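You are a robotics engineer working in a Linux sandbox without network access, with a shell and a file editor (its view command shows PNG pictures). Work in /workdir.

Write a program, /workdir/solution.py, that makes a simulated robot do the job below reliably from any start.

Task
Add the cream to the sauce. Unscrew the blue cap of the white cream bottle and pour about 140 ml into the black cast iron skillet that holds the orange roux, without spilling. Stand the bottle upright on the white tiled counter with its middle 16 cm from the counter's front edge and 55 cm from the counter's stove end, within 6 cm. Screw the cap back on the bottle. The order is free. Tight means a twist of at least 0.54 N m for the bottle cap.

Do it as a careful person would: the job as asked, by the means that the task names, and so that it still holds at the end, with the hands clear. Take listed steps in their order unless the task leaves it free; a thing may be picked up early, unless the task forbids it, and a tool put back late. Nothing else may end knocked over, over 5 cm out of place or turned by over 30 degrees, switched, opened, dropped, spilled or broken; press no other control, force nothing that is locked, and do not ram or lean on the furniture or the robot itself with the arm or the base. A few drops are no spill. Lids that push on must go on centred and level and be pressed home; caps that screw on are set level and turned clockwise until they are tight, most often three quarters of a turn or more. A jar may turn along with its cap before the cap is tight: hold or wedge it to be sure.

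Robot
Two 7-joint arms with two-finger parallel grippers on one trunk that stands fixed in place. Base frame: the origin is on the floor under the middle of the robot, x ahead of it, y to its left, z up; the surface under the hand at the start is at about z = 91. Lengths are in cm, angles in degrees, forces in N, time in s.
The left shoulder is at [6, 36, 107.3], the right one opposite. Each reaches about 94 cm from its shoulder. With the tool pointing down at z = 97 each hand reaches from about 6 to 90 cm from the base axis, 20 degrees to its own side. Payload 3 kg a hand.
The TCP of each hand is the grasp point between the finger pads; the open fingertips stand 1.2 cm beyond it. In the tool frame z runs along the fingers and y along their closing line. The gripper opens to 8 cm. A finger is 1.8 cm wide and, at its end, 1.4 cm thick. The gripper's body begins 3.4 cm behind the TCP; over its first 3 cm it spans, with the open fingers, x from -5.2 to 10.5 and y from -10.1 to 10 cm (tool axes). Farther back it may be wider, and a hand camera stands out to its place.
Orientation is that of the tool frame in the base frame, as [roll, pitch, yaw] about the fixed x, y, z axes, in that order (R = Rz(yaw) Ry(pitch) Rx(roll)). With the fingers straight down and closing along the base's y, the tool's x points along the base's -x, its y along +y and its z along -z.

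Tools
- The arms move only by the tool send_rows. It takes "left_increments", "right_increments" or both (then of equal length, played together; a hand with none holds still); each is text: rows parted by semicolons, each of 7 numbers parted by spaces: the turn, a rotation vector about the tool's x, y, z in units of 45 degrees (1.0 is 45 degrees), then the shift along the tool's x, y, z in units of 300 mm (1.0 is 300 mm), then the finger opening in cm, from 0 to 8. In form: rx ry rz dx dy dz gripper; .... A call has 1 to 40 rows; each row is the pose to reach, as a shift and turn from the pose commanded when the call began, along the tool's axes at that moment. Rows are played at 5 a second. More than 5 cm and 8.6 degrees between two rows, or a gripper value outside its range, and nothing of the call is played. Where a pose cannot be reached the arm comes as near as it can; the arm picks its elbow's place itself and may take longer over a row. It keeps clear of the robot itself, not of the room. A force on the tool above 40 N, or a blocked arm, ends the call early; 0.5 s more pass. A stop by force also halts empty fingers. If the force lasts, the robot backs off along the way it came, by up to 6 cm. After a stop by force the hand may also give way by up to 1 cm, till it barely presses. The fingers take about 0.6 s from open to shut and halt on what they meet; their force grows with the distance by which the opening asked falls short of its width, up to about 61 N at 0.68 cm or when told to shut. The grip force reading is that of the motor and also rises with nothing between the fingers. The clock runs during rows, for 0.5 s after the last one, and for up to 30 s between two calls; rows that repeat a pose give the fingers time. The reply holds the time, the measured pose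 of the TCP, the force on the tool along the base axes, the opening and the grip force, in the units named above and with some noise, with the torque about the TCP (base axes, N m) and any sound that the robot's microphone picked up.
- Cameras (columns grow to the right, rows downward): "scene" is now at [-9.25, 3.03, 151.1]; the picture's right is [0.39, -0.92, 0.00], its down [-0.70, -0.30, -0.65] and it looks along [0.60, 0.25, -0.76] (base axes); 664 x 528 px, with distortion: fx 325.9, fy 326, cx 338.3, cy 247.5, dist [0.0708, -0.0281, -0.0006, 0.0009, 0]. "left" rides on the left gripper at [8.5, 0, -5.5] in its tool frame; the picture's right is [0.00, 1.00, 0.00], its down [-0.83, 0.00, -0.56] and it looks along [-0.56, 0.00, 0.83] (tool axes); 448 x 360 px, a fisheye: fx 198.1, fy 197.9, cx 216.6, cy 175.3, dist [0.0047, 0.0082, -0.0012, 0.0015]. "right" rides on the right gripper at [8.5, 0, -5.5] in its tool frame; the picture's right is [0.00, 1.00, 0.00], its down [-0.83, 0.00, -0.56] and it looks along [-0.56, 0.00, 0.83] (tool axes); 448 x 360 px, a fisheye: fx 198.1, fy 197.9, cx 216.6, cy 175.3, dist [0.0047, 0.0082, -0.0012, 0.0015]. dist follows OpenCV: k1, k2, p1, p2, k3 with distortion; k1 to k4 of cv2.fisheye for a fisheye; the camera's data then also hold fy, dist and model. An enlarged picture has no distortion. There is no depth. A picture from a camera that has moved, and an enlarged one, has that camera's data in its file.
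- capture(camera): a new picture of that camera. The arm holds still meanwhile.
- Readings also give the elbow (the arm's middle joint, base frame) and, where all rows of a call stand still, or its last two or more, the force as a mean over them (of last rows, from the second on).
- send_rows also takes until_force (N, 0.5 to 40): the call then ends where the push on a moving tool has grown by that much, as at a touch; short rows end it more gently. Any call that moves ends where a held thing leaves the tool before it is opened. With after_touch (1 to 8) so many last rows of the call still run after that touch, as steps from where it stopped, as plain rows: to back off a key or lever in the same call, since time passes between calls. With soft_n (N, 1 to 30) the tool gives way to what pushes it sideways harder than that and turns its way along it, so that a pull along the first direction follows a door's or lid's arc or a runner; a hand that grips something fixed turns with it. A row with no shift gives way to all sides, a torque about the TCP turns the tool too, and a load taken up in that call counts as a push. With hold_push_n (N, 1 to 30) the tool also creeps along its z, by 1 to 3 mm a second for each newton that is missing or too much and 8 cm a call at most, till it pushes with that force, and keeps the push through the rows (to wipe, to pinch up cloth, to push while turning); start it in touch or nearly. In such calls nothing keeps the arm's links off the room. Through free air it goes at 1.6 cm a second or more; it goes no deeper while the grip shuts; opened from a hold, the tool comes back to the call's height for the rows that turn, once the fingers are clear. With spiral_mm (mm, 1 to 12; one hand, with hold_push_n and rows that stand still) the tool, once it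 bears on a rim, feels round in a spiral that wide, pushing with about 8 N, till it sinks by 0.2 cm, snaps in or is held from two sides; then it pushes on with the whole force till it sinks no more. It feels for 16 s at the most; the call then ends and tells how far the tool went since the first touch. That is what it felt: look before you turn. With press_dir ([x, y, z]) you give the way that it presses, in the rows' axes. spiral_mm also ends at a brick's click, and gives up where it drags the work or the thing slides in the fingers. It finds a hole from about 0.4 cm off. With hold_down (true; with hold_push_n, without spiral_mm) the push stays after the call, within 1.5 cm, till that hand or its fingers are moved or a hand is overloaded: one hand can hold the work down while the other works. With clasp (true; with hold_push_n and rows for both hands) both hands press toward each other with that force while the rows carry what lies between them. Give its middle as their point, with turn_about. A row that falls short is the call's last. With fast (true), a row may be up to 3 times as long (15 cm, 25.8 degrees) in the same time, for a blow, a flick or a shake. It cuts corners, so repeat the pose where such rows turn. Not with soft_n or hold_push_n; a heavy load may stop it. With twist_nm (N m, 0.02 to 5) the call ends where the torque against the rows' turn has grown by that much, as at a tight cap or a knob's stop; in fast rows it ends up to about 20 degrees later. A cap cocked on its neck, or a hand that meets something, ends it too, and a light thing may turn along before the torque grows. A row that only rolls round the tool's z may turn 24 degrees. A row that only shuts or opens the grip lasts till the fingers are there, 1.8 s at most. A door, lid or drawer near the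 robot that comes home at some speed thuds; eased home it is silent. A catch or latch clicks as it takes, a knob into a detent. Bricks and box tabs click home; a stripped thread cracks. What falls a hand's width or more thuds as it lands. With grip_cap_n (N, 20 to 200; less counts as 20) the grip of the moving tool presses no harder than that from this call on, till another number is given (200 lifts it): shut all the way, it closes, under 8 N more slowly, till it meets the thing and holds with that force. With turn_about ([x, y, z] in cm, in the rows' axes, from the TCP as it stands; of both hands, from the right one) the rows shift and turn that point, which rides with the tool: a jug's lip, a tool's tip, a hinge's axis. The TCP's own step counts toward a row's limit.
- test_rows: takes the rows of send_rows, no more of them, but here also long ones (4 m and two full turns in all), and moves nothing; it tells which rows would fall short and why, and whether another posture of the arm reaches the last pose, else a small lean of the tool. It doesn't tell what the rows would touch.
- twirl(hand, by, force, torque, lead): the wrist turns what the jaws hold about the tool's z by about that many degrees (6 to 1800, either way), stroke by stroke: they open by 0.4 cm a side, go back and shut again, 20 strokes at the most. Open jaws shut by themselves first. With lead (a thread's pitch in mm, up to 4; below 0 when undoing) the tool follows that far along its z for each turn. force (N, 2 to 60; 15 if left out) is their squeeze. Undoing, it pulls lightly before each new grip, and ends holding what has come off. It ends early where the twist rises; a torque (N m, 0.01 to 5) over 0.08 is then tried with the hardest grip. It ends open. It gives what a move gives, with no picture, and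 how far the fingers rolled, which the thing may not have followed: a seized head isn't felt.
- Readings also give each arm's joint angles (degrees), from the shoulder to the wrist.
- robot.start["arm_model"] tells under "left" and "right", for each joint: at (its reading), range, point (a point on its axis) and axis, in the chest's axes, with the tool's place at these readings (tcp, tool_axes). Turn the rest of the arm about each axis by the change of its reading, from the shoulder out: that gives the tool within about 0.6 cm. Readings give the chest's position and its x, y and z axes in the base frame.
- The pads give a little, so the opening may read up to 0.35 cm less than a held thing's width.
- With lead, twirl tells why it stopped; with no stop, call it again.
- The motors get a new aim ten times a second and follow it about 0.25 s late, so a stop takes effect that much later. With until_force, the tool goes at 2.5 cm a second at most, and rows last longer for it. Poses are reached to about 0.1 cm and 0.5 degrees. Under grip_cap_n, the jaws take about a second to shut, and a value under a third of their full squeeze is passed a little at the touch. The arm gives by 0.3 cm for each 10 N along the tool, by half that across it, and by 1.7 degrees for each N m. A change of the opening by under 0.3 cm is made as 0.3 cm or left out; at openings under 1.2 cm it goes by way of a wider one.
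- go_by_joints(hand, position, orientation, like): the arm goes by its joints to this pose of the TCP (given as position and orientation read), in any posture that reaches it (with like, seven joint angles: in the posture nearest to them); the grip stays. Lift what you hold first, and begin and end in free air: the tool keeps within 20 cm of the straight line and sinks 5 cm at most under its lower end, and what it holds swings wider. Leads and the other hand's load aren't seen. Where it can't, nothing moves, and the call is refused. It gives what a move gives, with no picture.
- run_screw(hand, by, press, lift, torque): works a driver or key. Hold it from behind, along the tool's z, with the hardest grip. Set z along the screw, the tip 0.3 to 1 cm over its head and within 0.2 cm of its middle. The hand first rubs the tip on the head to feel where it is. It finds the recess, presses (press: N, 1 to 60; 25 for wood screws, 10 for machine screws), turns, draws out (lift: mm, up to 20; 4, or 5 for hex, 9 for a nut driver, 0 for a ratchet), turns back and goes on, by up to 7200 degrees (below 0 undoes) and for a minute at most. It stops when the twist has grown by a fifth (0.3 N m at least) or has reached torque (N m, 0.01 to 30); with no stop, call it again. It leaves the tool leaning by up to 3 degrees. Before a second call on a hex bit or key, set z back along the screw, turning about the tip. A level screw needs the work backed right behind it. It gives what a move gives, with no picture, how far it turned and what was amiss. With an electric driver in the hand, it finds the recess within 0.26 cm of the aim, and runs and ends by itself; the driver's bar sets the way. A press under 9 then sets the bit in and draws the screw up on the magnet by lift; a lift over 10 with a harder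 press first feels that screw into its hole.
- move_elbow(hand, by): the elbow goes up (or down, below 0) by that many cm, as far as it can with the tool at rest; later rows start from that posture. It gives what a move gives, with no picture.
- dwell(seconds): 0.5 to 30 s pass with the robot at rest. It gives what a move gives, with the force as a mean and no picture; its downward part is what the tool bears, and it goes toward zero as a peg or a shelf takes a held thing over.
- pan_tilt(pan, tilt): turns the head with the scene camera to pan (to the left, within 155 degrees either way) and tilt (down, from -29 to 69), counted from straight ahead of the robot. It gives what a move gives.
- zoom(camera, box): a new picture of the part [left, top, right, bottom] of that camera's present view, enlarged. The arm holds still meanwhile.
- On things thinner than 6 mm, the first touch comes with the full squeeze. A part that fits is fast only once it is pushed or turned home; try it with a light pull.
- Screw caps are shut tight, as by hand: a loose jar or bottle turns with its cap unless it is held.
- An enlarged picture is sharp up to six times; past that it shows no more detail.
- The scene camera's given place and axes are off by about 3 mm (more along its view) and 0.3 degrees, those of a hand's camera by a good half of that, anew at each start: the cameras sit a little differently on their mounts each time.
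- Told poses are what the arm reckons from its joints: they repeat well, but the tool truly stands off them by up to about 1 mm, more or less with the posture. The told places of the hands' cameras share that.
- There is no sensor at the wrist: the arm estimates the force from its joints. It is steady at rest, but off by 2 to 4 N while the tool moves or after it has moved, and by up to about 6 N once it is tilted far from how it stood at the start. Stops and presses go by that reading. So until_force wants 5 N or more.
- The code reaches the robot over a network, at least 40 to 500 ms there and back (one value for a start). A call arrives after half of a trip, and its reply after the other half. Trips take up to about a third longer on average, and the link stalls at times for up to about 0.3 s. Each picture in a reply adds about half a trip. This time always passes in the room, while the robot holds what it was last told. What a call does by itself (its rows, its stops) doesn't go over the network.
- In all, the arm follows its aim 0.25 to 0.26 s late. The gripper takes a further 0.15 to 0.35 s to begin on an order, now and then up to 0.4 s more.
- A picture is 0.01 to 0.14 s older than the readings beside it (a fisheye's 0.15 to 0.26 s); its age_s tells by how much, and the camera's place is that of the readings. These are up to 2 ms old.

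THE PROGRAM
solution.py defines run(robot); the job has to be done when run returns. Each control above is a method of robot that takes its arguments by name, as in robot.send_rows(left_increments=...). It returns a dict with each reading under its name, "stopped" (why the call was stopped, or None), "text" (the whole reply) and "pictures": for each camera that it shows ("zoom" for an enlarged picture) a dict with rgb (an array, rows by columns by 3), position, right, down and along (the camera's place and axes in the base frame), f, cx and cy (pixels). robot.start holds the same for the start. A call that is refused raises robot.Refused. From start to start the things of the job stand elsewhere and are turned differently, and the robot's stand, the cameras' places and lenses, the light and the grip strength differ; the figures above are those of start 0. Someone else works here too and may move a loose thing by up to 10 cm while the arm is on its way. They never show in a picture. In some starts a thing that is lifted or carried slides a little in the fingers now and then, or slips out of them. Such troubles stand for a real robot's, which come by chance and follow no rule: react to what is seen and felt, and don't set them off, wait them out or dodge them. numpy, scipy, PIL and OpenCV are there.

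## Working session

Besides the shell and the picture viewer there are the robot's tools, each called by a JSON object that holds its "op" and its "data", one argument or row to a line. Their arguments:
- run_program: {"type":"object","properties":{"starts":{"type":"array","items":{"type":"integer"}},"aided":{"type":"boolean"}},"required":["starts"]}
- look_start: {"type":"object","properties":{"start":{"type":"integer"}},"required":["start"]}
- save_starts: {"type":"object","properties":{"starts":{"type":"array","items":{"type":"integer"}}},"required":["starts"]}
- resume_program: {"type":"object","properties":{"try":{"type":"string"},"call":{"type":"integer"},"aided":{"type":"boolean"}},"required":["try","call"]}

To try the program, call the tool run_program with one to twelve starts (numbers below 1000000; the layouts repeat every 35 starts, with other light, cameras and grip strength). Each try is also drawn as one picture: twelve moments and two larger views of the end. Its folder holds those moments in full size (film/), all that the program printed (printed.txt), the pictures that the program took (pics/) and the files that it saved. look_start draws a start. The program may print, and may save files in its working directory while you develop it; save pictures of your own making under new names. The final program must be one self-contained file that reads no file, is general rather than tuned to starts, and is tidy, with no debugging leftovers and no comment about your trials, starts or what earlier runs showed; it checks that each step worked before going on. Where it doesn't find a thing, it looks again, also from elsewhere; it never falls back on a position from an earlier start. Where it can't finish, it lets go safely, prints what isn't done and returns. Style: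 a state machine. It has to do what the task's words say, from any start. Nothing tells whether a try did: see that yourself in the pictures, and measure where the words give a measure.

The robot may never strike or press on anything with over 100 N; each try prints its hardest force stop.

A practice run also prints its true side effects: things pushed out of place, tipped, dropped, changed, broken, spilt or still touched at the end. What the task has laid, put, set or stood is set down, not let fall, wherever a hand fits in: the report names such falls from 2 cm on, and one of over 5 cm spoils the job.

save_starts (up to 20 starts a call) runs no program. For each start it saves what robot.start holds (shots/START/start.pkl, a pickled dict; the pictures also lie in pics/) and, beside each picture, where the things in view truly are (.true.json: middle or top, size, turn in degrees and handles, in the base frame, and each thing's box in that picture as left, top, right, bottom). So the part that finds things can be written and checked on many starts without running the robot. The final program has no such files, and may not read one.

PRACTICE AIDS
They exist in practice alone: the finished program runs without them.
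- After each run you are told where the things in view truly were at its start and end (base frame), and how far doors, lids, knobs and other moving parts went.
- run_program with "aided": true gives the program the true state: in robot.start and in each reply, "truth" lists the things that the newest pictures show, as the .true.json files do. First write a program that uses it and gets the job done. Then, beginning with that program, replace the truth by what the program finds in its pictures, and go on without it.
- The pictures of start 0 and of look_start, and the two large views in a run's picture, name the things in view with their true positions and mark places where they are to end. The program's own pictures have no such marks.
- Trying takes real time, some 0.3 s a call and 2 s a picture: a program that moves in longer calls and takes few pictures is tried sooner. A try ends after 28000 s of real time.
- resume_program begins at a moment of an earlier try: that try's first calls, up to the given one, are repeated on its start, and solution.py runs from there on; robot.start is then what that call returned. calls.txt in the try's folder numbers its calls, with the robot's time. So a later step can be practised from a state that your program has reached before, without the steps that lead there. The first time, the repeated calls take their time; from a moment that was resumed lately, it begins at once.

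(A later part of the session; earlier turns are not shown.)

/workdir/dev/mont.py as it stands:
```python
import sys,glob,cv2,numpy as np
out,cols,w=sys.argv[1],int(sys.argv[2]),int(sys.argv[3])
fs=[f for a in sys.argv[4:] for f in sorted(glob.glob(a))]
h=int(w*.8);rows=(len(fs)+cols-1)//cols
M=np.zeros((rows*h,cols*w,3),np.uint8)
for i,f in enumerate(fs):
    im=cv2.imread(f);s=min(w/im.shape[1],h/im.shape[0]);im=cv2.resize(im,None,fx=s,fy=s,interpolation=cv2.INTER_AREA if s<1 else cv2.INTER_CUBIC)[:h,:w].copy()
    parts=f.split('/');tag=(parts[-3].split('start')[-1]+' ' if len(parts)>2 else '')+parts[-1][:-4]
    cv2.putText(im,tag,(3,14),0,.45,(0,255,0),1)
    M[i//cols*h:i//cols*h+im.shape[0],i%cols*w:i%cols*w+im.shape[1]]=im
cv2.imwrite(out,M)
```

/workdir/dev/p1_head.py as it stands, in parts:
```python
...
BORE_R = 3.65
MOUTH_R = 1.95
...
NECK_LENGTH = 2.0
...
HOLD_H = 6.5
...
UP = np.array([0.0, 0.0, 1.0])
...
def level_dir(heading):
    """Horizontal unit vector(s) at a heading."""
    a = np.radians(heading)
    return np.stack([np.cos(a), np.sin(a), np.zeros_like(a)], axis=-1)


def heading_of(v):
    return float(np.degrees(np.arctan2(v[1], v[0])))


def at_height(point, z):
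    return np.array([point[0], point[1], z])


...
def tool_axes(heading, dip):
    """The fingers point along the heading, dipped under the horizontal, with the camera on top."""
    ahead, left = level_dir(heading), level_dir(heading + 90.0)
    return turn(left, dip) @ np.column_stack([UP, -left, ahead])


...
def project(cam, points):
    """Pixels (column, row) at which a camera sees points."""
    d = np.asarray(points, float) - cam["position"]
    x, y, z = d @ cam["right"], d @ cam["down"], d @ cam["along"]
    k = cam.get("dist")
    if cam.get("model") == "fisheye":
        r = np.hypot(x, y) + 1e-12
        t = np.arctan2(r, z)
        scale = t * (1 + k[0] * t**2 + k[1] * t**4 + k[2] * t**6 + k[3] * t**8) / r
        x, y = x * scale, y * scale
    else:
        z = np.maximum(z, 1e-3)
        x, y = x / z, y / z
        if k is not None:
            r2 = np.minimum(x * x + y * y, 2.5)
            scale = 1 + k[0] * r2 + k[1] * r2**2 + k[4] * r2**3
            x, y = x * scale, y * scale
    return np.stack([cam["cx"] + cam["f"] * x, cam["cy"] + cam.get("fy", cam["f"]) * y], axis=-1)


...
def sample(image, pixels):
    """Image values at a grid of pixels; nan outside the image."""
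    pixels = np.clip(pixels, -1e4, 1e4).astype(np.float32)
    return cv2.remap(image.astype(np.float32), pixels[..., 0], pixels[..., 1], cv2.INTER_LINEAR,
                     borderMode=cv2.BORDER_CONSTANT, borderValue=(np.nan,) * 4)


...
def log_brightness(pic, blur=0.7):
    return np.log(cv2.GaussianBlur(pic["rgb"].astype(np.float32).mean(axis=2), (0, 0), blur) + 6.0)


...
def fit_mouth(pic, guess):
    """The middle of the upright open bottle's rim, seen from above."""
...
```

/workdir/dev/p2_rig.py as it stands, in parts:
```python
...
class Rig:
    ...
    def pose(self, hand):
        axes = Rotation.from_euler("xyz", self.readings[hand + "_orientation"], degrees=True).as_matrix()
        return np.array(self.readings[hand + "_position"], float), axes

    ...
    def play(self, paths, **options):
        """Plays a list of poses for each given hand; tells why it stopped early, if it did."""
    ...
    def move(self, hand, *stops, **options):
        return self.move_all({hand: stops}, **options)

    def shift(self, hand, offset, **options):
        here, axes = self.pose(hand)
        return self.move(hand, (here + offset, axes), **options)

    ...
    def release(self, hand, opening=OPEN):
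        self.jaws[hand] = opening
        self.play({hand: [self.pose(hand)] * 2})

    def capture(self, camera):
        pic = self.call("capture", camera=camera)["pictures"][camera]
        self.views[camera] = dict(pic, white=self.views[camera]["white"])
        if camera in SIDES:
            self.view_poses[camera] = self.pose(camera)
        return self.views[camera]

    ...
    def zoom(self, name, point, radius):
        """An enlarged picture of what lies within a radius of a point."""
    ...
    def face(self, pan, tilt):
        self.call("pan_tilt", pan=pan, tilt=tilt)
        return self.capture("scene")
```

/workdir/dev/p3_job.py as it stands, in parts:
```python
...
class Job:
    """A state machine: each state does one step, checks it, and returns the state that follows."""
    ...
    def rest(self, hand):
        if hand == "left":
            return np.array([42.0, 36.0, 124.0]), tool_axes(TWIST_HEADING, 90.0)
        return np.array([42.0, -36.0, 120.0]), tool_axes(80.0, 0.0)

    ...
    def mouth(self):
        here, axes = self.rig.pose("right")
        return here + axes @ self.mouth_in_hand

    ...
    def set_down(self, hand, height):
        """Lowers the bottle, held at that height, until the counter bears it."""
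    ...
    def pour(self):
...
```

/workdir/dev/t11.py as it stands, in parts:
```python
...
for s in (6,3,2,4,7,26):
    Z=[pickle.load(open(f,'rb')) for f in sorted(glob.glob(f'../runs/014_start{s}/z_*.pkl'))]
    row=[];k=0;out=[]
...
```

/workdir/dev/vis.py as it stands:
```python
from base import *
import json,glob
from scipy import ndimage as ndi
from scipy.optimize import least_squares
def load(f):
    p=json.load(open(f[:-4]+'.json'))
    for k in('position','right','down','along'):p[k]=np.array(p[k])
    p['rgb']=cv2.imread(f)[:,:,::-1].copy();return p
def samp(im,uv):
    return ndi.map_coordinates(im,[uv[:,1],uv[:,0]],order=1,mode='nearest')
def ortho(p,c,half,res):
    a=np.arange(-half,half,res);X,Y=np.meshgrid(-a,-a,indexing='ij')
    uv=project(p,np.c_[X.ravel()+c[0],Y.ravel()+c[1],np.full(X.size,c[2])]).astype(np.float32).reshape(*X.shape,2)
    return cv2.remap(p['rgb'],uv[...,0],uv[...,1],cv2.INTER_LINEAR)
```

View /workdir/tmp/a.png

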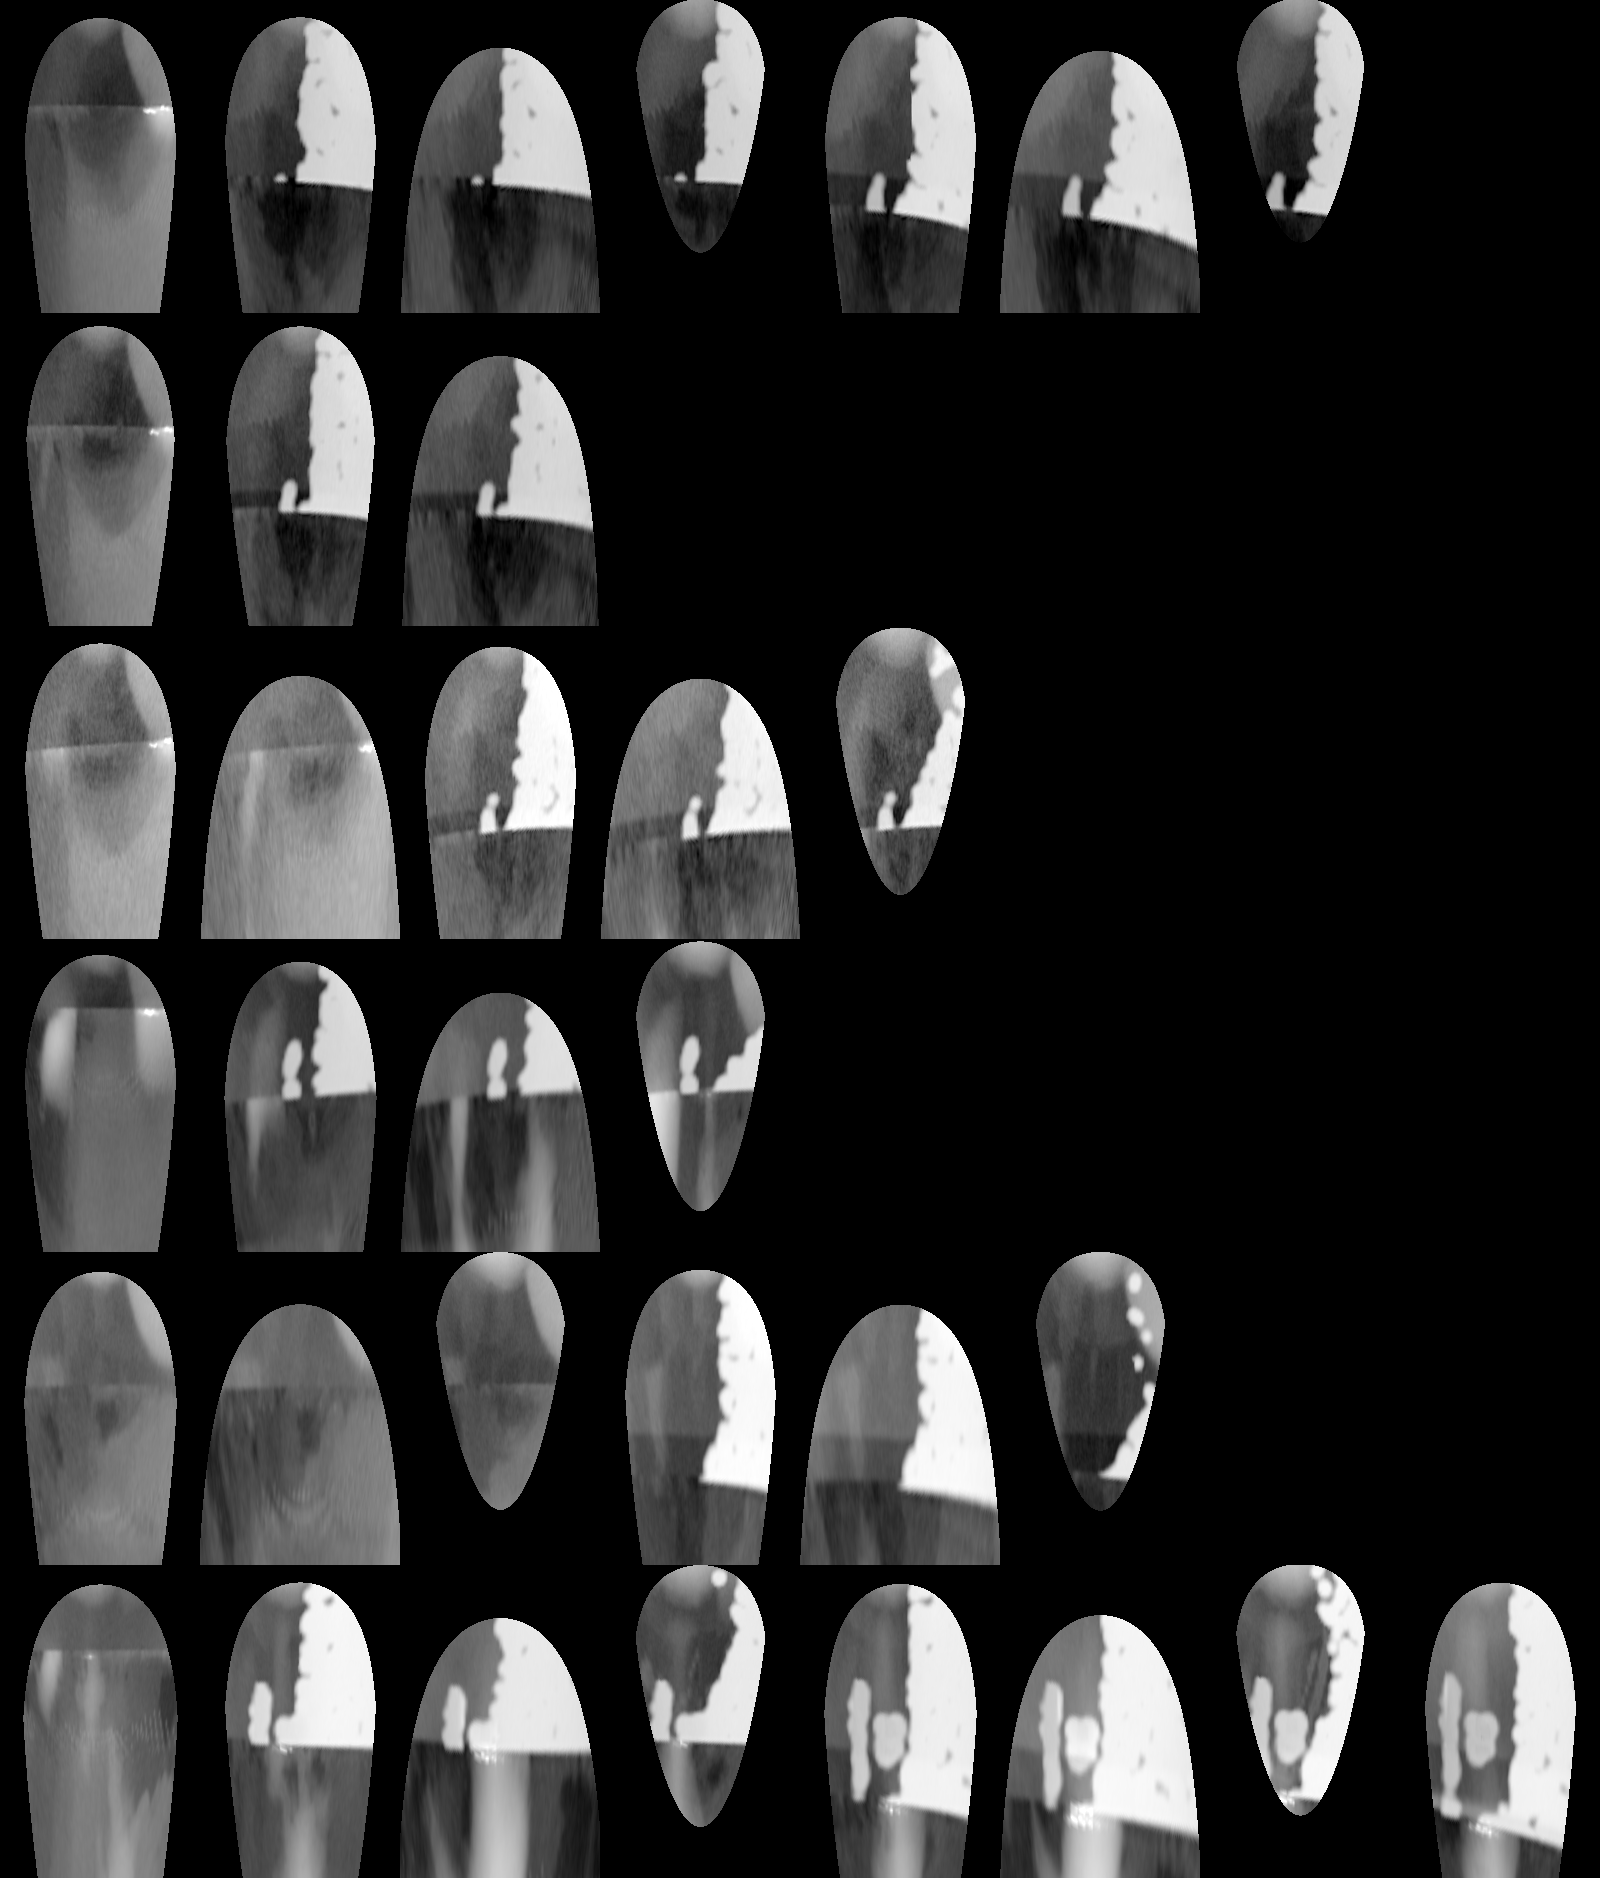

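```bash
cd /workdir/dev; cat > t12.py <<'E'
from p1_head import *
import pickle,glob,sys
np.set_printoptions(precision=2,suppress=True,linewidth=200)
def edge(pic,mouth,d0):
    eye = pic["position"]
    H=heading_of(mouth - eye) + np.arange(-100.0, 100.0, 1)
    sector = level_dir(H)
    D=np.arange(d0-1,d0+2.5,.02)
    wall = mouth + BORE_R * sector[None] - D[:, None, None] * UP
    visible = np.ones(wall.shape[:2], bool)
    for z in (mouth[2], mouth[2] - NECK_LENGTH):
        crossing = eye + (wall - eye) * ((z - eye[2]) / (wall[..., 2:] - eye[2]))
        visible &= np.linalg.norm((crossing - mouth)[..., :2], axis=2) < MOUTH_R - 0.1
    view = np.exp(sample(log_brightness(pic, 0.5), project(pic, wall)))
    fall=-np.nan_to_num(ndimage.gaussian_filter(view, (3, .5), order=(1, 0))) / 0.02*visible
    ok=fall.max(0)>max(.6*fall.max(),70)
    P=wall[fall.argmax(0),np.arange(len(H))][ok]
    return np.tile(eye,(len(P),1)),P-eye
for s in (6,3,2,4,7,26):
    Z=[pickle.load(open(f,'rb')) for f in sorted(glob.glob(f'../runs/014_start{s}/z_*.pkl'))]
    sets=[]
    for z in Z:
        if z['who'][0]=='_c3' and (not sets or sets[-1]): sets.append([])
        if z['who'][0]=='gauge' and sets and len(sets[-1])<4: sets[-1].append(z)
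    for S,d0 in zip(sets,{6:[12.3,13.5],3:[13],2:[13.1],4:[11.1],7:[14.1],26:[12.1,14.6,15.6]}[s]):
        ms=[m for m in (fit_mouth(z['pic'],z['point']) for z in S) if m is not None];m=np.mean(ms,0)
        E,V=map(np.vstack,zip(*[edge(z['pic'],m,d0) for z in S]))
        def res(p):
            P=E+V*((m[2]-p[2]-E[:,2])/V[:,2])[:,None]-m-p[0]*level_dir(10.)-p[1]*level_dir(100.)
            return np.hypot(P[:,0],P[:,1])-p[3]
        f=least_squares(res,[0,0,d0,3.65],loss='cauchy',f_scale=.02)
        g=least_squares(lambda p:res([0,*p]),[0,d0,3.65],loss='cauchy',f_scale=.02)
        print(s,len(E),f.x,np.median(abs(f.fun)).round(3),g.x,np.median(abs(g.fun)).round(3))
E
python3 t12.py; cd ..; python3 - <<'E'
import pickle,glob,cv2,numpy as np
ims=[]
for s in (6,3,2,4,7,26):
    Z=[z for z in (pickle.load(open(f,'rb')) for f in sorted(glob.glob(f'runs/014_start{s}/z_*.pkl'))) if z['who'][0]=='_c3']
    for z in Z: print(s,z['truth'].get('crema bottle'),np.degrees(np.arccos(z['poses']['right'][1][2,0])).round(2), (z['poses']['right'][1].T@(z['truth']['crema bottle']['centre']-z['poses']['right'][0])).round(2))
    ims+=[cv2.resize(z['pic']['rgb'],(400,318),interpolation=cv2.INTER_AREA) for z in Z[:2]]
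cv2.imwrite('tmp/a.png',np.vstack([np.hstack(ims[i:i+4]) for i in (0,4,8)])[:,:,::-1])
E
```

```text
6 252 [ 0.1  -0.03 12.23  3.53] 0.007 [-0.09 12.18  3.63] 0.009
6 245 [ 0.06 -0.12 13.14  3.46] 0.008 [-0.15 13.08  3.5 ] 0.011
3 141 [ 0.15 -0.04 13.27  3.58] 0.002 [-0.09 13.11  3.68] 0.008
2 178 [ 0.03  0.11 12.8   3.49] 0.011 [ 0.11 12.78  3.52] 0.012
4 160 [-0.    0.08 10.91  3.56] 0.006 [ 0.08 10.91  3.55] 0.006
7 135 [-0.03 -0.09 13.47  3.46] 0.005 [-0.07 13.48  3.43] 0.005
26 223 [-0.05 -0.04 11.84  3.58] 0.009 [-0.03 11.91  3.56] 0.009
26 156 [-0.04  0.01 12.88  3.14] 0.011 [ 0.04 12.93  3.11] 0.011
26 162 [-0.16 -0.26 14.01  3.41] 0.005 [-0.23 14.51  3.4 ] 0.013
6 {'name': 'crema bottle', 'centre': [38.5, 5.2, 101.7], 'size': [7.5, 7.5, 18.1], 'yaw': -143.0, 'tilt': 87, 'foot_top_z': [95.9, 107.5]} 87.1 [2.43 0.02 0.41]
6 {'name': 'crema bottle', 'centre': [38.5, 5.2, 101.7], 'size': [7.5, 7.5, 18.1], 'yaw': -143.0, 'tilt': 87, 'foot_top_z': [96.0, 107.5]} 87.1 [2.43 0.02 0.43]
6 {'name': 'crema bottle', 'centre': [38.2, 5.3, 101.4], 'size': [7.5, 7.5, 18.1], 'yaw': -144.0, 'tilt': 89, 'foot_top_z': [96.0, 106.9]} 89.4 [ 2.42 -0.    0.45]
6 {'name': 'crema bottle', 'centre': [38.2, 5.3, 101.5], 'size': [7.5, 7.5, 18.1], 'yaw': -144.0, 'tilt': 89, 'foot_top_z': [96.0, 106.9]} 89.3 [ 2.44 -0.01  0.36]
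3 {'name': 'crema bottle', 'centre': [35.1, 13.1, 101.7], 'size': [7.5, 7.5, 18.1], 'yaw': -143.0, 'tilt': 88, 'foot_top_z': [96.2, 107.3]} 88.0 [ 2.6  -0.02  0.33]
3 {'name': 'crema bottle', 'centre': [35.1, 13.1, 101.8], 'size': [7.5, 7.5, 18.1], 'yaw': -143.0, 'tilt': 88, 'foot_top_z': [96.2, 107.4]} 87.9 [ 2.6  -0.02  0.29]
2 {'name': 'crema bottle', 'centre': [39.5, -3.0, 101.7], 'size': [7.5, 7.5, 18.1], 'yaw': 34.0, 'tilt': 88, 'foot_top_z': [96.4, 107.0]} 88.8 [ 2.44 -0.02  0.29]
2 {'name': 'crema bottle', 'centre': [39.5, -3.0, 101.7], 'size': [7.5, 7.5, 18.1], 'yaw': 34.0, 'tilt': 88, 'foot_top_z': [96.4, 107.0]} 88.7 [2.43 0.   0.33]
4 {'name': 'crema bottle', 'centre': [39.7, -6.2, 102.1], 'size': [7.5, 7.5, 18.1], 'yaw': 32.0, 'tilt': 85, 'foot_top_z': [96.2, 108.1]} 84.4 [2.55 0.01 0.47]
4 {'name': 'crema bottle', 'centre': [39.7, -6.2, 102.2], 'size': [7.5, 7.5, 18.1], 'yaw': 32.0, 'tilt': 84, 'foot_top_z': [96.2, 108.1]} 84.3 [2.54 0.02 0.4 ]
7 {'name': 'crema bottle', 'centre': [42.0, 10.7, 101.4], 'size': [7.5, 7.5, 18.1], 'yaw': -145.0, 'tilt': 90, 'foot_top_z': [96.1, 106.7]} 89.6 [ 2.57 -0.06  0.32]
7 {'name': 'crema bottle', 'centre': [42.0, 10.7, 101.4], 'size': [7.5, 7.5, 18.1], 'yaw': -145.0, 'tilt': 90, 'foot_top_z': [96.1, 106.7]} 89.5 [ 2.57 -0.04  0.36]
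26 {'name': 'crema bottle', 'centre': [42.6, -6.9, 101.5], 'size': [7.5, 7.5, 18.1], 'yaw': 34.0, 'tilt': 86, 'foot_top_z': [96.0, 107.0]} 85.5 [ 2.62 -0.06  0.88]
26 {'name': 'crema bottle', 'centre': [42.6, -6.9, 101.5], 'size': [7.5, 7.5, 18.1], 'yaw': 34.0, 'tilt': 86, 'foot_top_z': [96.0, 107.0]} 85.5 [ 2.61 -0.06  0.9 ]
26 {'name': 'crema bottle', 'centre': [42.6, -6.9, 100.9], 'size': [7.5, 7.5, 18.1], 'yaw': 35.0, 'tilt': 90, 'foot_top_z': [96.1, 105.7]} 89.8 [ 2.56 -0.05  0.84]
26 {'name': 'crema bottle', 'centre': [42.6, -6.9, 100.9], 'size': [7.5, 7.5, 18.1], 'yaw': 35.0, 'tilt': 90, 'foot_top_z': [96.1, 105.8]} 89.8 [ 2.54 -0.05  0.87]
26 {'name': 'crema bottle', 'centre': [42.7, -6.8, 100.9], 'size': [7.5, 7.5, 18.1], 'yaw': 35.0, 'tilt': 92, 'foot_top_z': [95.8, 105.9]} 91.7 [2.55 0.01 0.97]
26 {'name': 'crema bottle', 'centre': [42.6, -6.8, 100.9], 'size': [7.5, 7.5, 18.1], 'yaw': 35.0, 'tilt': 92, 'foot_top_z': [95.8, 105.9]} 91.6 [ 2.6  -0.07  0.99]
26 {'name': 'crema bottle', 'centre': [42.5, -6.7, 101.3], 'size': [7.5, 7.5, 18.1], 'yaw': 35.0, 'tilt': 89, 'foot_top_z': [96.5, 106.0]} 93.2 [2.55 0.02 0.92]
26 {'name': 'crema bottle', 'centre': [42.5, -6.7, 101.3], 'size': [7.5, 7.5, 18.1], 'yaw': 35.0, 'tilt': 89, 'foot_top_z': [96.5, 106.0]} 93.1 [2.55 0.02 0.91]
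26 {'name': 'crema bottle', 'centre': [42.5, -6.7, 101.6], 'size': [7.5, 7.5, 18.1], 'yaw': 35.0, 'tilt': 91, 'foot_top_z': [96.7, 106.5]} 95.1 [2.57 0.01 0.98]
26 {'name': 'crema bottle', 'centre': [42.5, -6.7, 101.6], 'size': [7.5, 7.5, 18.1], 'yaw': 35.0, 'tilt': 91, 'foot_top_z': [96.7, 106.5]} 95.0 [2.57 0.01 0.98]
```

View /workdir/tmp/a.png

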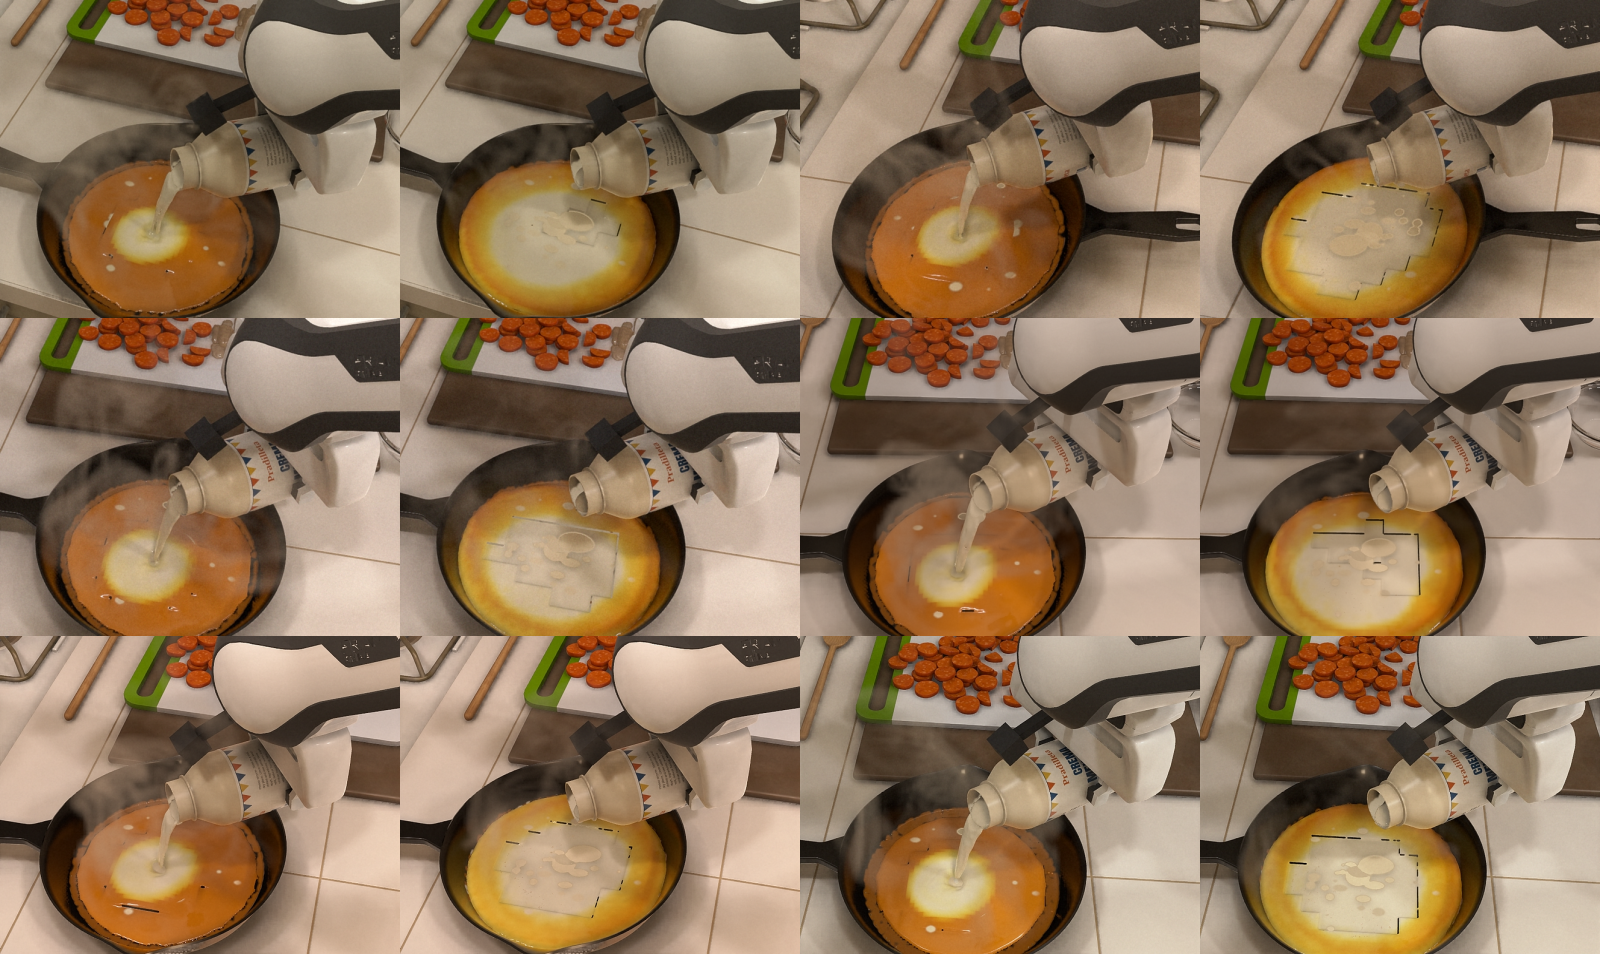

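```bash
cd /workdir/dev; python3 - <<'E'
from p1_head import *
import pickle,json
from vis import ortho
ims=[]
for s in (9,26):
    st=pickle.load(open(f'../shots/{s}/start.pkl','rb'));p=st['pictures']['scene']
    T={t['name']:t for t in json.load(open(f'../shots/{s}/pics/000_scene.true.json'))['things']}
    c=T['front counter']['top'];cor=np.array([c[0]-13,c[1]+82,92.5])
    ims.append(ortho(p,cor+[40,-45,0],45,.18)[:,:,::-1])
ims.append(cv2.resize(cv2.imread(sorted(__import__('glob').glob('../runs/014_start3/film/*.png'))[0]),(660,500)))
cv2.imwrite('../tmp/a.png',np.hstack(ims))
for s in range(0,35,4):
    st=pickle.load(open(f'../shots/{s+(3 if s==0 else 0)}/start.pkl','rb'));print(st['left_position'],st['right_position'])
import glob
names={}
for f in glob.glob('../runs/014_start3/z_*.pkl'):
    for n,t in pickle.load(open(f,'rb'))['truth'].items(): names[n]=t
for n,t in names.items(): print(n,{k:v for k,v in t.items() if k in('centre','top','size')})
E
ls ../runs/014_start3/film
```

```text
[50.56, 30.08, 129.83] [55.92, -18.12, 126.6]
[45.11, 17.85, 130.12] [49.85, -29.14, 127.97]
[44.54, 19.14, 127.13] [62.07, -27.06, 128.54]
[45.73, 16.2, 132.17] [47.62, -21.56, 126.51]
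[54.93, 23.26, 128.97] [60.18, -27.47, 128.76]
[53.63, 21.87, 129.29] [54.55, -32.36, 127.54]
[50.67, 18.64, 130.52] [50.73, -23.61, 130.18]
[45.1, 17.9, 129.32] [45.5, -16.93, 134.21]
[47.45, 10.21, 130.83] [53.86, -40.03, 126.41]
crema bottle {'centre': [31.8, -11.1, 100.0], 'size': [7.5, 7.5, 18.1]}
cast iron skillet {'centre': [29.5, 15.9, 93.5], 'size': [38.6, 25.4, 5.0]}
front counter {'top': [30.0, -37.0, 91.0], 'size': [124.0, 23.0]}
bottle cap {'centre': [31.8, -11.1, 108.7], 'size': [4.8, 4.8, 1.5]}
top drawer {'centre': [40.5, 18.0, 78.0]}
sausage slice {'centre': [64.8, 21.2, 94.7], 'size': [3.1, 2.9, 0.6]}
sausage half slice {'centre': [79.0, 16.7, 93.4], 'size': [1.7, 3.3, 0.6]}
shrimp piece {'centre': [63.1, -3.1, 93.6], 'size': [2.8, 2.3, 0.9]}
dish cupboard light button {'centre': [68.3, -10.2, 140.6]}
prep bowl {'centre': [50.9, -18.5, 93.2], 'size': [11.4, 11.1, 4.4]}
pasta bowl {'centre': [66.4, -25.3, 93.3], 'size': [20.7, 20.4, 4.7]}
garlic clove {'centre': [51.5, -33.4, 91.9], 'size': [2.4, 1.3, 1.1]}
tin lid {'centre': [87.3, 12.0, 100.4], 'size': [9.5, 4.9, 1.6]}
seasoning tin {'centre': [87.3, 12.0, 96.5], 'size': [8.9, 4.3, 8.6]}
canister lid {'centre': [87.4, 20.6, 103.2], 'size': [7.8, 7.6, 0.8]}
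measuring cup {'centre': [85.8, -8.8, 97.1], 'size': [12.8, 9.9, 9.7]}
cooker dial {'centre': [61.8, -47.4, 97.7]}
glass lid {'centre': [77.2, -47.4, 110.0], 'size': [26.6, 26.6, 5.6]}
00_0s.png
01_12s.png
02_25s.png
03_38s.png
04_53s.png
05_66s.png
06_71s.png
07_115s.png
08_127s.png
09_145s.png
10_161s.png
11_215s.png
```

View /workdir/tmp/a.png

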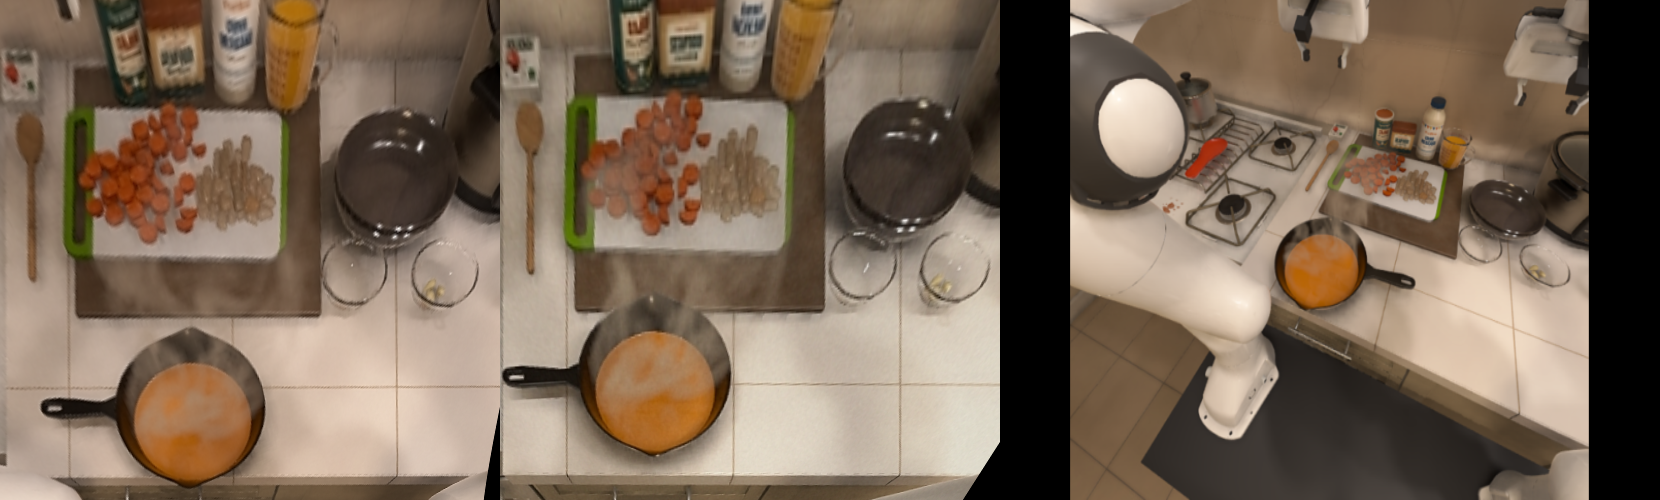

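```bash
cd /workdir/dev; grep -A1 -E "STATE (pour|gauge|recap)" ../runs/014_start3/log.txt | cut -c1-200; sed -n '48,54p' ../runs/014_start3/calls.txt; cat > x1.py <<'E'

def run(robot):
    class R2:
        def __getattr__(s,n): return getattr(robot,n)
    r=R2(); st=dict(robot.start); st.update(robot.dwell(seconds=.5)); st['pictures']={c:robot.capture(camera=c)['pictures'][c] for c in('scene','left','right')}; r.start=st
    j=Job(r);g=j.rig;g.jaws=dict(left=0.,right=0.)
    j.pan,j.handle=np.array([28.75,22.25,96.]),280.;j.full=j.left_over=350.
    axes=tool_axes(190.,90.)
    def views(tag):
        m=j.mouth()
        for h,off in [(5,[0,0,0]),(7,-1.8*level_dir(100.)),(7,-3.4*level_dir(100.)),(7,-1.8*level_dir(160.)),(7,-1.8*level_dir(40.)),(7,1.8*level_dir(100.))]:
            g.move('left',(m+h*UP+off-axes@[8.5,0,-5.5],axes),step=3);g.zoom('left',m,2.6)
        g.move('left',(m+10*UP,axes),j.rest('left'))
    def weigh(tag):
        p,A=g.pose('right');rng=np.random.default_rng(1);out=[]
        g.move('right',(p+4*UP,A),step=2)
        for i in range(70):
            q=p+4*UP+rng.uniform(-1,1,3);B=Rotation.from_rotvec(rng.uniform(-1.5,1.5,3),degrees=True).as_matrix()@A
            g.play({'right':[(q,B)]*4});out.append([*g.readings['right_contact_force'],*g.readings['right_torque']])
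        np.save(tag,out);print(tag,np.mean(out,0),np.std(out,0));g.move('right',(p+4*UP,A));j.set_down('right',HOLD_H)
    views('a');weigh('before')
    g.face(10,5);g.face(35,0);g.face(10,45)
    j.pour();views('b');weigh('after')
    g.release('right');g.shift('right',-14*g.pose('right')[1][:,2],step=1.5);g.zoom('right',at_height(j.mouth()+14*g.pose('right')[1][:,2],98),10)
E
cat p1_head.py p2_rig.py p3_job.py p9_dev.py x1.py > ../solution.py
```

```text
STATE gauge 03:14:57 t 117.6 {'cap': array([ 31.8 , -10.91, 108.67]), 'mouth_in_hand': array([11.64,  0.  ,  0.45]), 'cap_in_hand': array([-0.02,  0.03, -0.  ]), 'brim': 0.65}
  #49 send_rows t=120.3 wall=8 {}
--
STATE pour 03:15:15 t 120.3 {'cap': array([ 31.8 , -10.91, 108.67]), 'mouth_in_hand': array([11.64,  0.  ,  0.45]), 'cap_in_hand': array([-0.02,  0.03, -0.  ]), 'full': 350.05, 'left_over': 350.05, 'b
  #52 send_rows t=125.0 wall=13 {}
--
STATE gauge 03:21:38 t 156.3 {'cap': array([ 31.8 , -10.91, 108.67]), 'mouth_in_hand': array([11.64,  0.  ,  0.45]), 'cap_in_hand': array([-0.02,  0.03, -0.  ]), 'full': 350.05, 'left_over': 350.05, '
  #67 send_rows t=158.0 wall=4 {}
--
STATE recap 03:21:59 t 160.1 {'cap': array([ 31.8 , -10.91, 108.67]), 'mouth_in_hand': array([11.64,  0.  ,  0.45]), 'cap_in_hand': array([-0.02,  0.03, -0.  ]), 'full': 350.05, 'left_over': 215.13, '
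  #72 send_rows t=163.2 wall=7 {}
48 117.6 s send_rows
49 120.3 s send_rows
50 120.5 s zoom
51 121.1 s capture
52 125.0 s send_rows
53 127.1 s send_rows
54 127.3 s capture
```

{"op": "resume_program", "data": {
  "try": "014_start3",
  "call": 49,
  "aided": true
}}

```text
start 3: the program ran to its end; ended at 428 s after 198 calls; force stops 0; side effects: crema/cap is still touched; picture: runs/015_start3/film.png
truly, at the start (base frame, cm): crema bottle middle [87.6, 2.1, 101.2], turned -86.0 degrees; cast iron skillet middle [29.5, 15.9, 93.5], turned -83.0 degrees; front counter top [30.0, -37.0, 91.0], turned -90.0 degrees; dish cupboard light button middle [68.3, -10.2, 140.6], slid to -0.0 (shut 0.0, open 0.2); prep bowl middle [50.9, -18.5, 93.2], turned -90.0 degrees; pasta bowl middle [66.4, -25.3, 94.5], turned -90.0 degrees; pasta bowl middle [66.4, -25.3, 93.3], turned -90.0 degrees; shrimp piece middle [63.1, -3.1, 93.6], turned -61.0 degrees; shrimp piece middle [65.9, -2.6, 94.4], turned -104.0 degrees; shrimp piece middle [65.2, -3.8, 93.6], turned -115.0 degrees; shrimp piece middle [63.6, -0.7, 94.5], turned -121.0 degrees; prep bowl middle [50.5, -34.2, 93.2], turned -60.0 degrees; shrimp piece middle [62.4, -0.8, 93.5], turned -102.0 degrees; shrimp piece middle [68.0, -3.6, 93.6], turned -179.0 degrees; garlic clove middle [51.5, -33.4, 91.9], turned 120.0 degrees; shrimp piece middle [67.7, -0.9, 94.4], turned 179.0 degrees
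truly, at the end (base frame, cm): crema bottle middle [31.8, -11.1, 100.0], turned -124.0 degrees; cast iron skillet middle [29.5, 15.9, 93.5], turned -83.0 degrees; front counter top [30.0, -37.0, 91.0], turned -90.0 degrees; bottle cap middle [42.0, 36.1, 123.2], turned -119.0 degrees; garlic clove middle [49.4, -33.8, 91.9], turned -120.0 degrees; prep bowl middle [50.9, -18.5, 93.2], turned -90.0 degrees; prep bowl middle [50.5, -34.2, 93.2], turned -60.0 degrees; garlic clove middle [50.7, -35.4, 91.9], turned 0.0 degrees; garlic clove middle [51.5, -33.4, 91.9], turned 120.0 degrees; prep bowl middle [52.0, -50.5, 93.2], turned -20.0 degrees; pasta bowl middle [66.4, -25.3, 94.5], turned -90.0 degrees; pasta bowl middle [66.4, -25.3, 93.3], turned -90.0 degrees; cooker dial middle [61.8, -47.4, 97.7], turned to 0.0 degrees (shut 0.0, open 120.0); shrimp piece middle [63.1, -3.1, 93.6], turned -61.0 degrees; shrimp piece middle [62.4, -0.8, 93.5], turned -102.0 degrees; shrimp piece middle [65.2, -3.8, 93.6], turned -115.0 degrees
truly, parts that move: dish cupboard light button slides from 0 (shut) to 2 (open) mm: -0 at the start, -0 to -0 on the way, -0 at the end; cooker dial turns from 0 (shut) to 120 (open) degrees: 0 at the start, 0 to 0 on the way, 0 at the end; top drawer slides from 0 (shut) to 475 (open) mm: 0 at the start, 0 to 0 on the way, 0 at the end
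before [ 4.94 -1.29 -2.06  0.09  0.22  0.04] [0.93 0.95 0.88 0.09 0.06 0.11]
after [ 4.71 -1.56 -0.77  0.12  0.22  0.02] [0.81 0.96 0.92 0.1  0.07 0.1 ]
```

```bash
cd /workdir; python3 dev/mont.py tmp/a.png 6 280 'runs/015_start3/pics/*_zoom.png' 'runs/015_start3/pics/*_scene.png'
```

```text
(no output)
```

View /workdir/tmp/a.png

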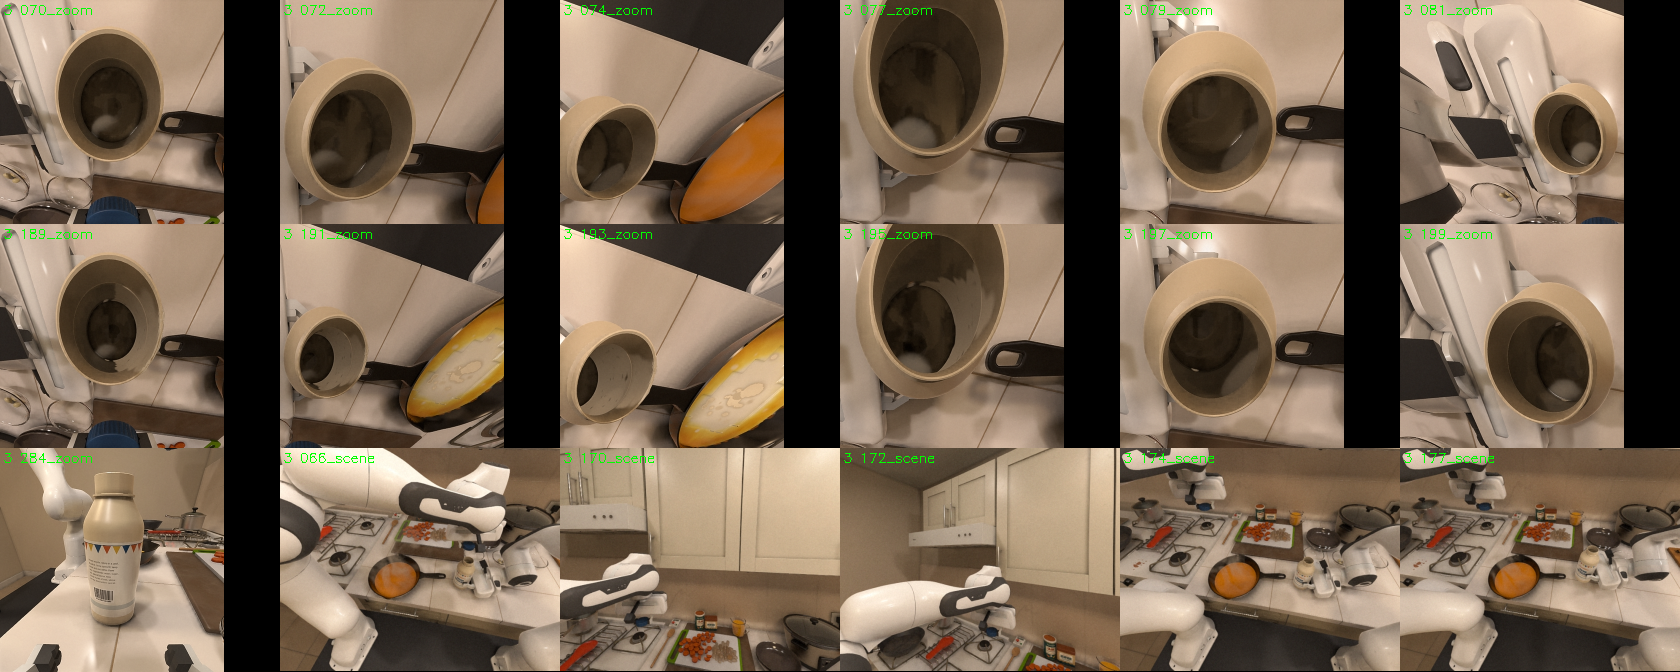

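```bash
cd /workdir/dev; cat > t13.py <<'E'
from p1_head import *
import pickle,glob,sys
np.set_printoptions(precision=2,suppress=True,linewidth=200)
Z=[pickle.load(open(f,'rb')) for f in sorted(glob.glob(f'../runs/015_start3/z_*.pkl'))][:12]
ims=[]
for z in Z:
    pic=z['pic'];mouth=fit_mouth(pic,z['point']);print(mouth,z['point'])
    if mouth is None: mouth=z['point']
    eye = pic["position"]
    sector = level_dir(np.arange(-80, 280, 1.))
    D=np.arange(6,16,.04)
    wall = mouth + BORE_R * sector[None] - D[:, None, None] * UP
    visible = np.ones(wall.shape[:2], bool)
    for h in (mouth[2], mouth[2] - NECK_LENGTH):
        crossing = eye + (wall - eye) * ((h - eye[2]) / (wall[..., 2:] - eye[2]))
        visible &= np.linalg.norm((crossing - mouth)[..., :2], axis=2) < MOUTH_R +.1
    view = sample(log_brightness(pic, 0.5), project(pic, wall))
    ims.append(np.clip((np.nan_to_num(view)-2.8)*150,0,255)*visible);z['m']=mouth
cv2.imwrite('../tmp/a.png',np.vstack([np.hstack(ims[i:i+3]) for i in (0,3,6,9)]).astype(np.uint8))
exec(open('t12.py').read().split('for s in')[0].split('linewidth=200)')[1].replace('-100.0, 100.0','-180.,180').replace(',70)',',40)'))
S=Z[6:10];m=np.mean([z['m'] for z in S],0);d0=12.7
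E,V=map(np.vstack,zip(*[edge(z['pic'],m,d0) for z in S]))
def res(p):
    P=E+V*((m[2]-p[2]-E[:,2])/V[:,2])[:,None]-m-p[0]*level_dir(10.)-p[1]*level_dir(100.)
    return np.hypot(P[:,0],P[:,1])-p[3]
f=least_squares(res,[0,0,d0,3.65],loss='cauchy',f_scale=.02);print(len(E),f.x,np.median(abs(f.fun)))
E
python3 t13.py
```

```text
[ 31.95 -11.12 109.33] [ 31.77 -10.99 109.12]
[ 31.97 -11.14 109.33] [ 31.77 -10.99 109.12]
[ 31.96 -11.17 109.34] [ 31.77 -10.99 109.12]
[ 31.96 -11.14 109.37] [ 31.77 -10.99 109.12]
[ 31.96 -11.13 109.37] [ 31.77 -10.99 109.12]
[ 31.94 -11.13 109.35] [ 31.77 -10.99 109.12]
[ 31.96 -11.13 109.35] [ 31.76 -11.04 109.21]
[ 31.98 -11.14 109.35] [ 31.76 -11.04 109.21]
[ 32.   -11.17 109.33] [ 31.76 -11.04 109.21]
[ 32.01 -11.1  109.37] [ 31.76 -11.04 109.21]
[ 31.94 -11.13 109.36] [ 31.76 -11.04 109.21]
[ 31.98 -11.13 109.37] [ 31.76 -11.04 109.21]
548 [-0.03 -0.   12.92  3.54] 0.012776941452217416
```

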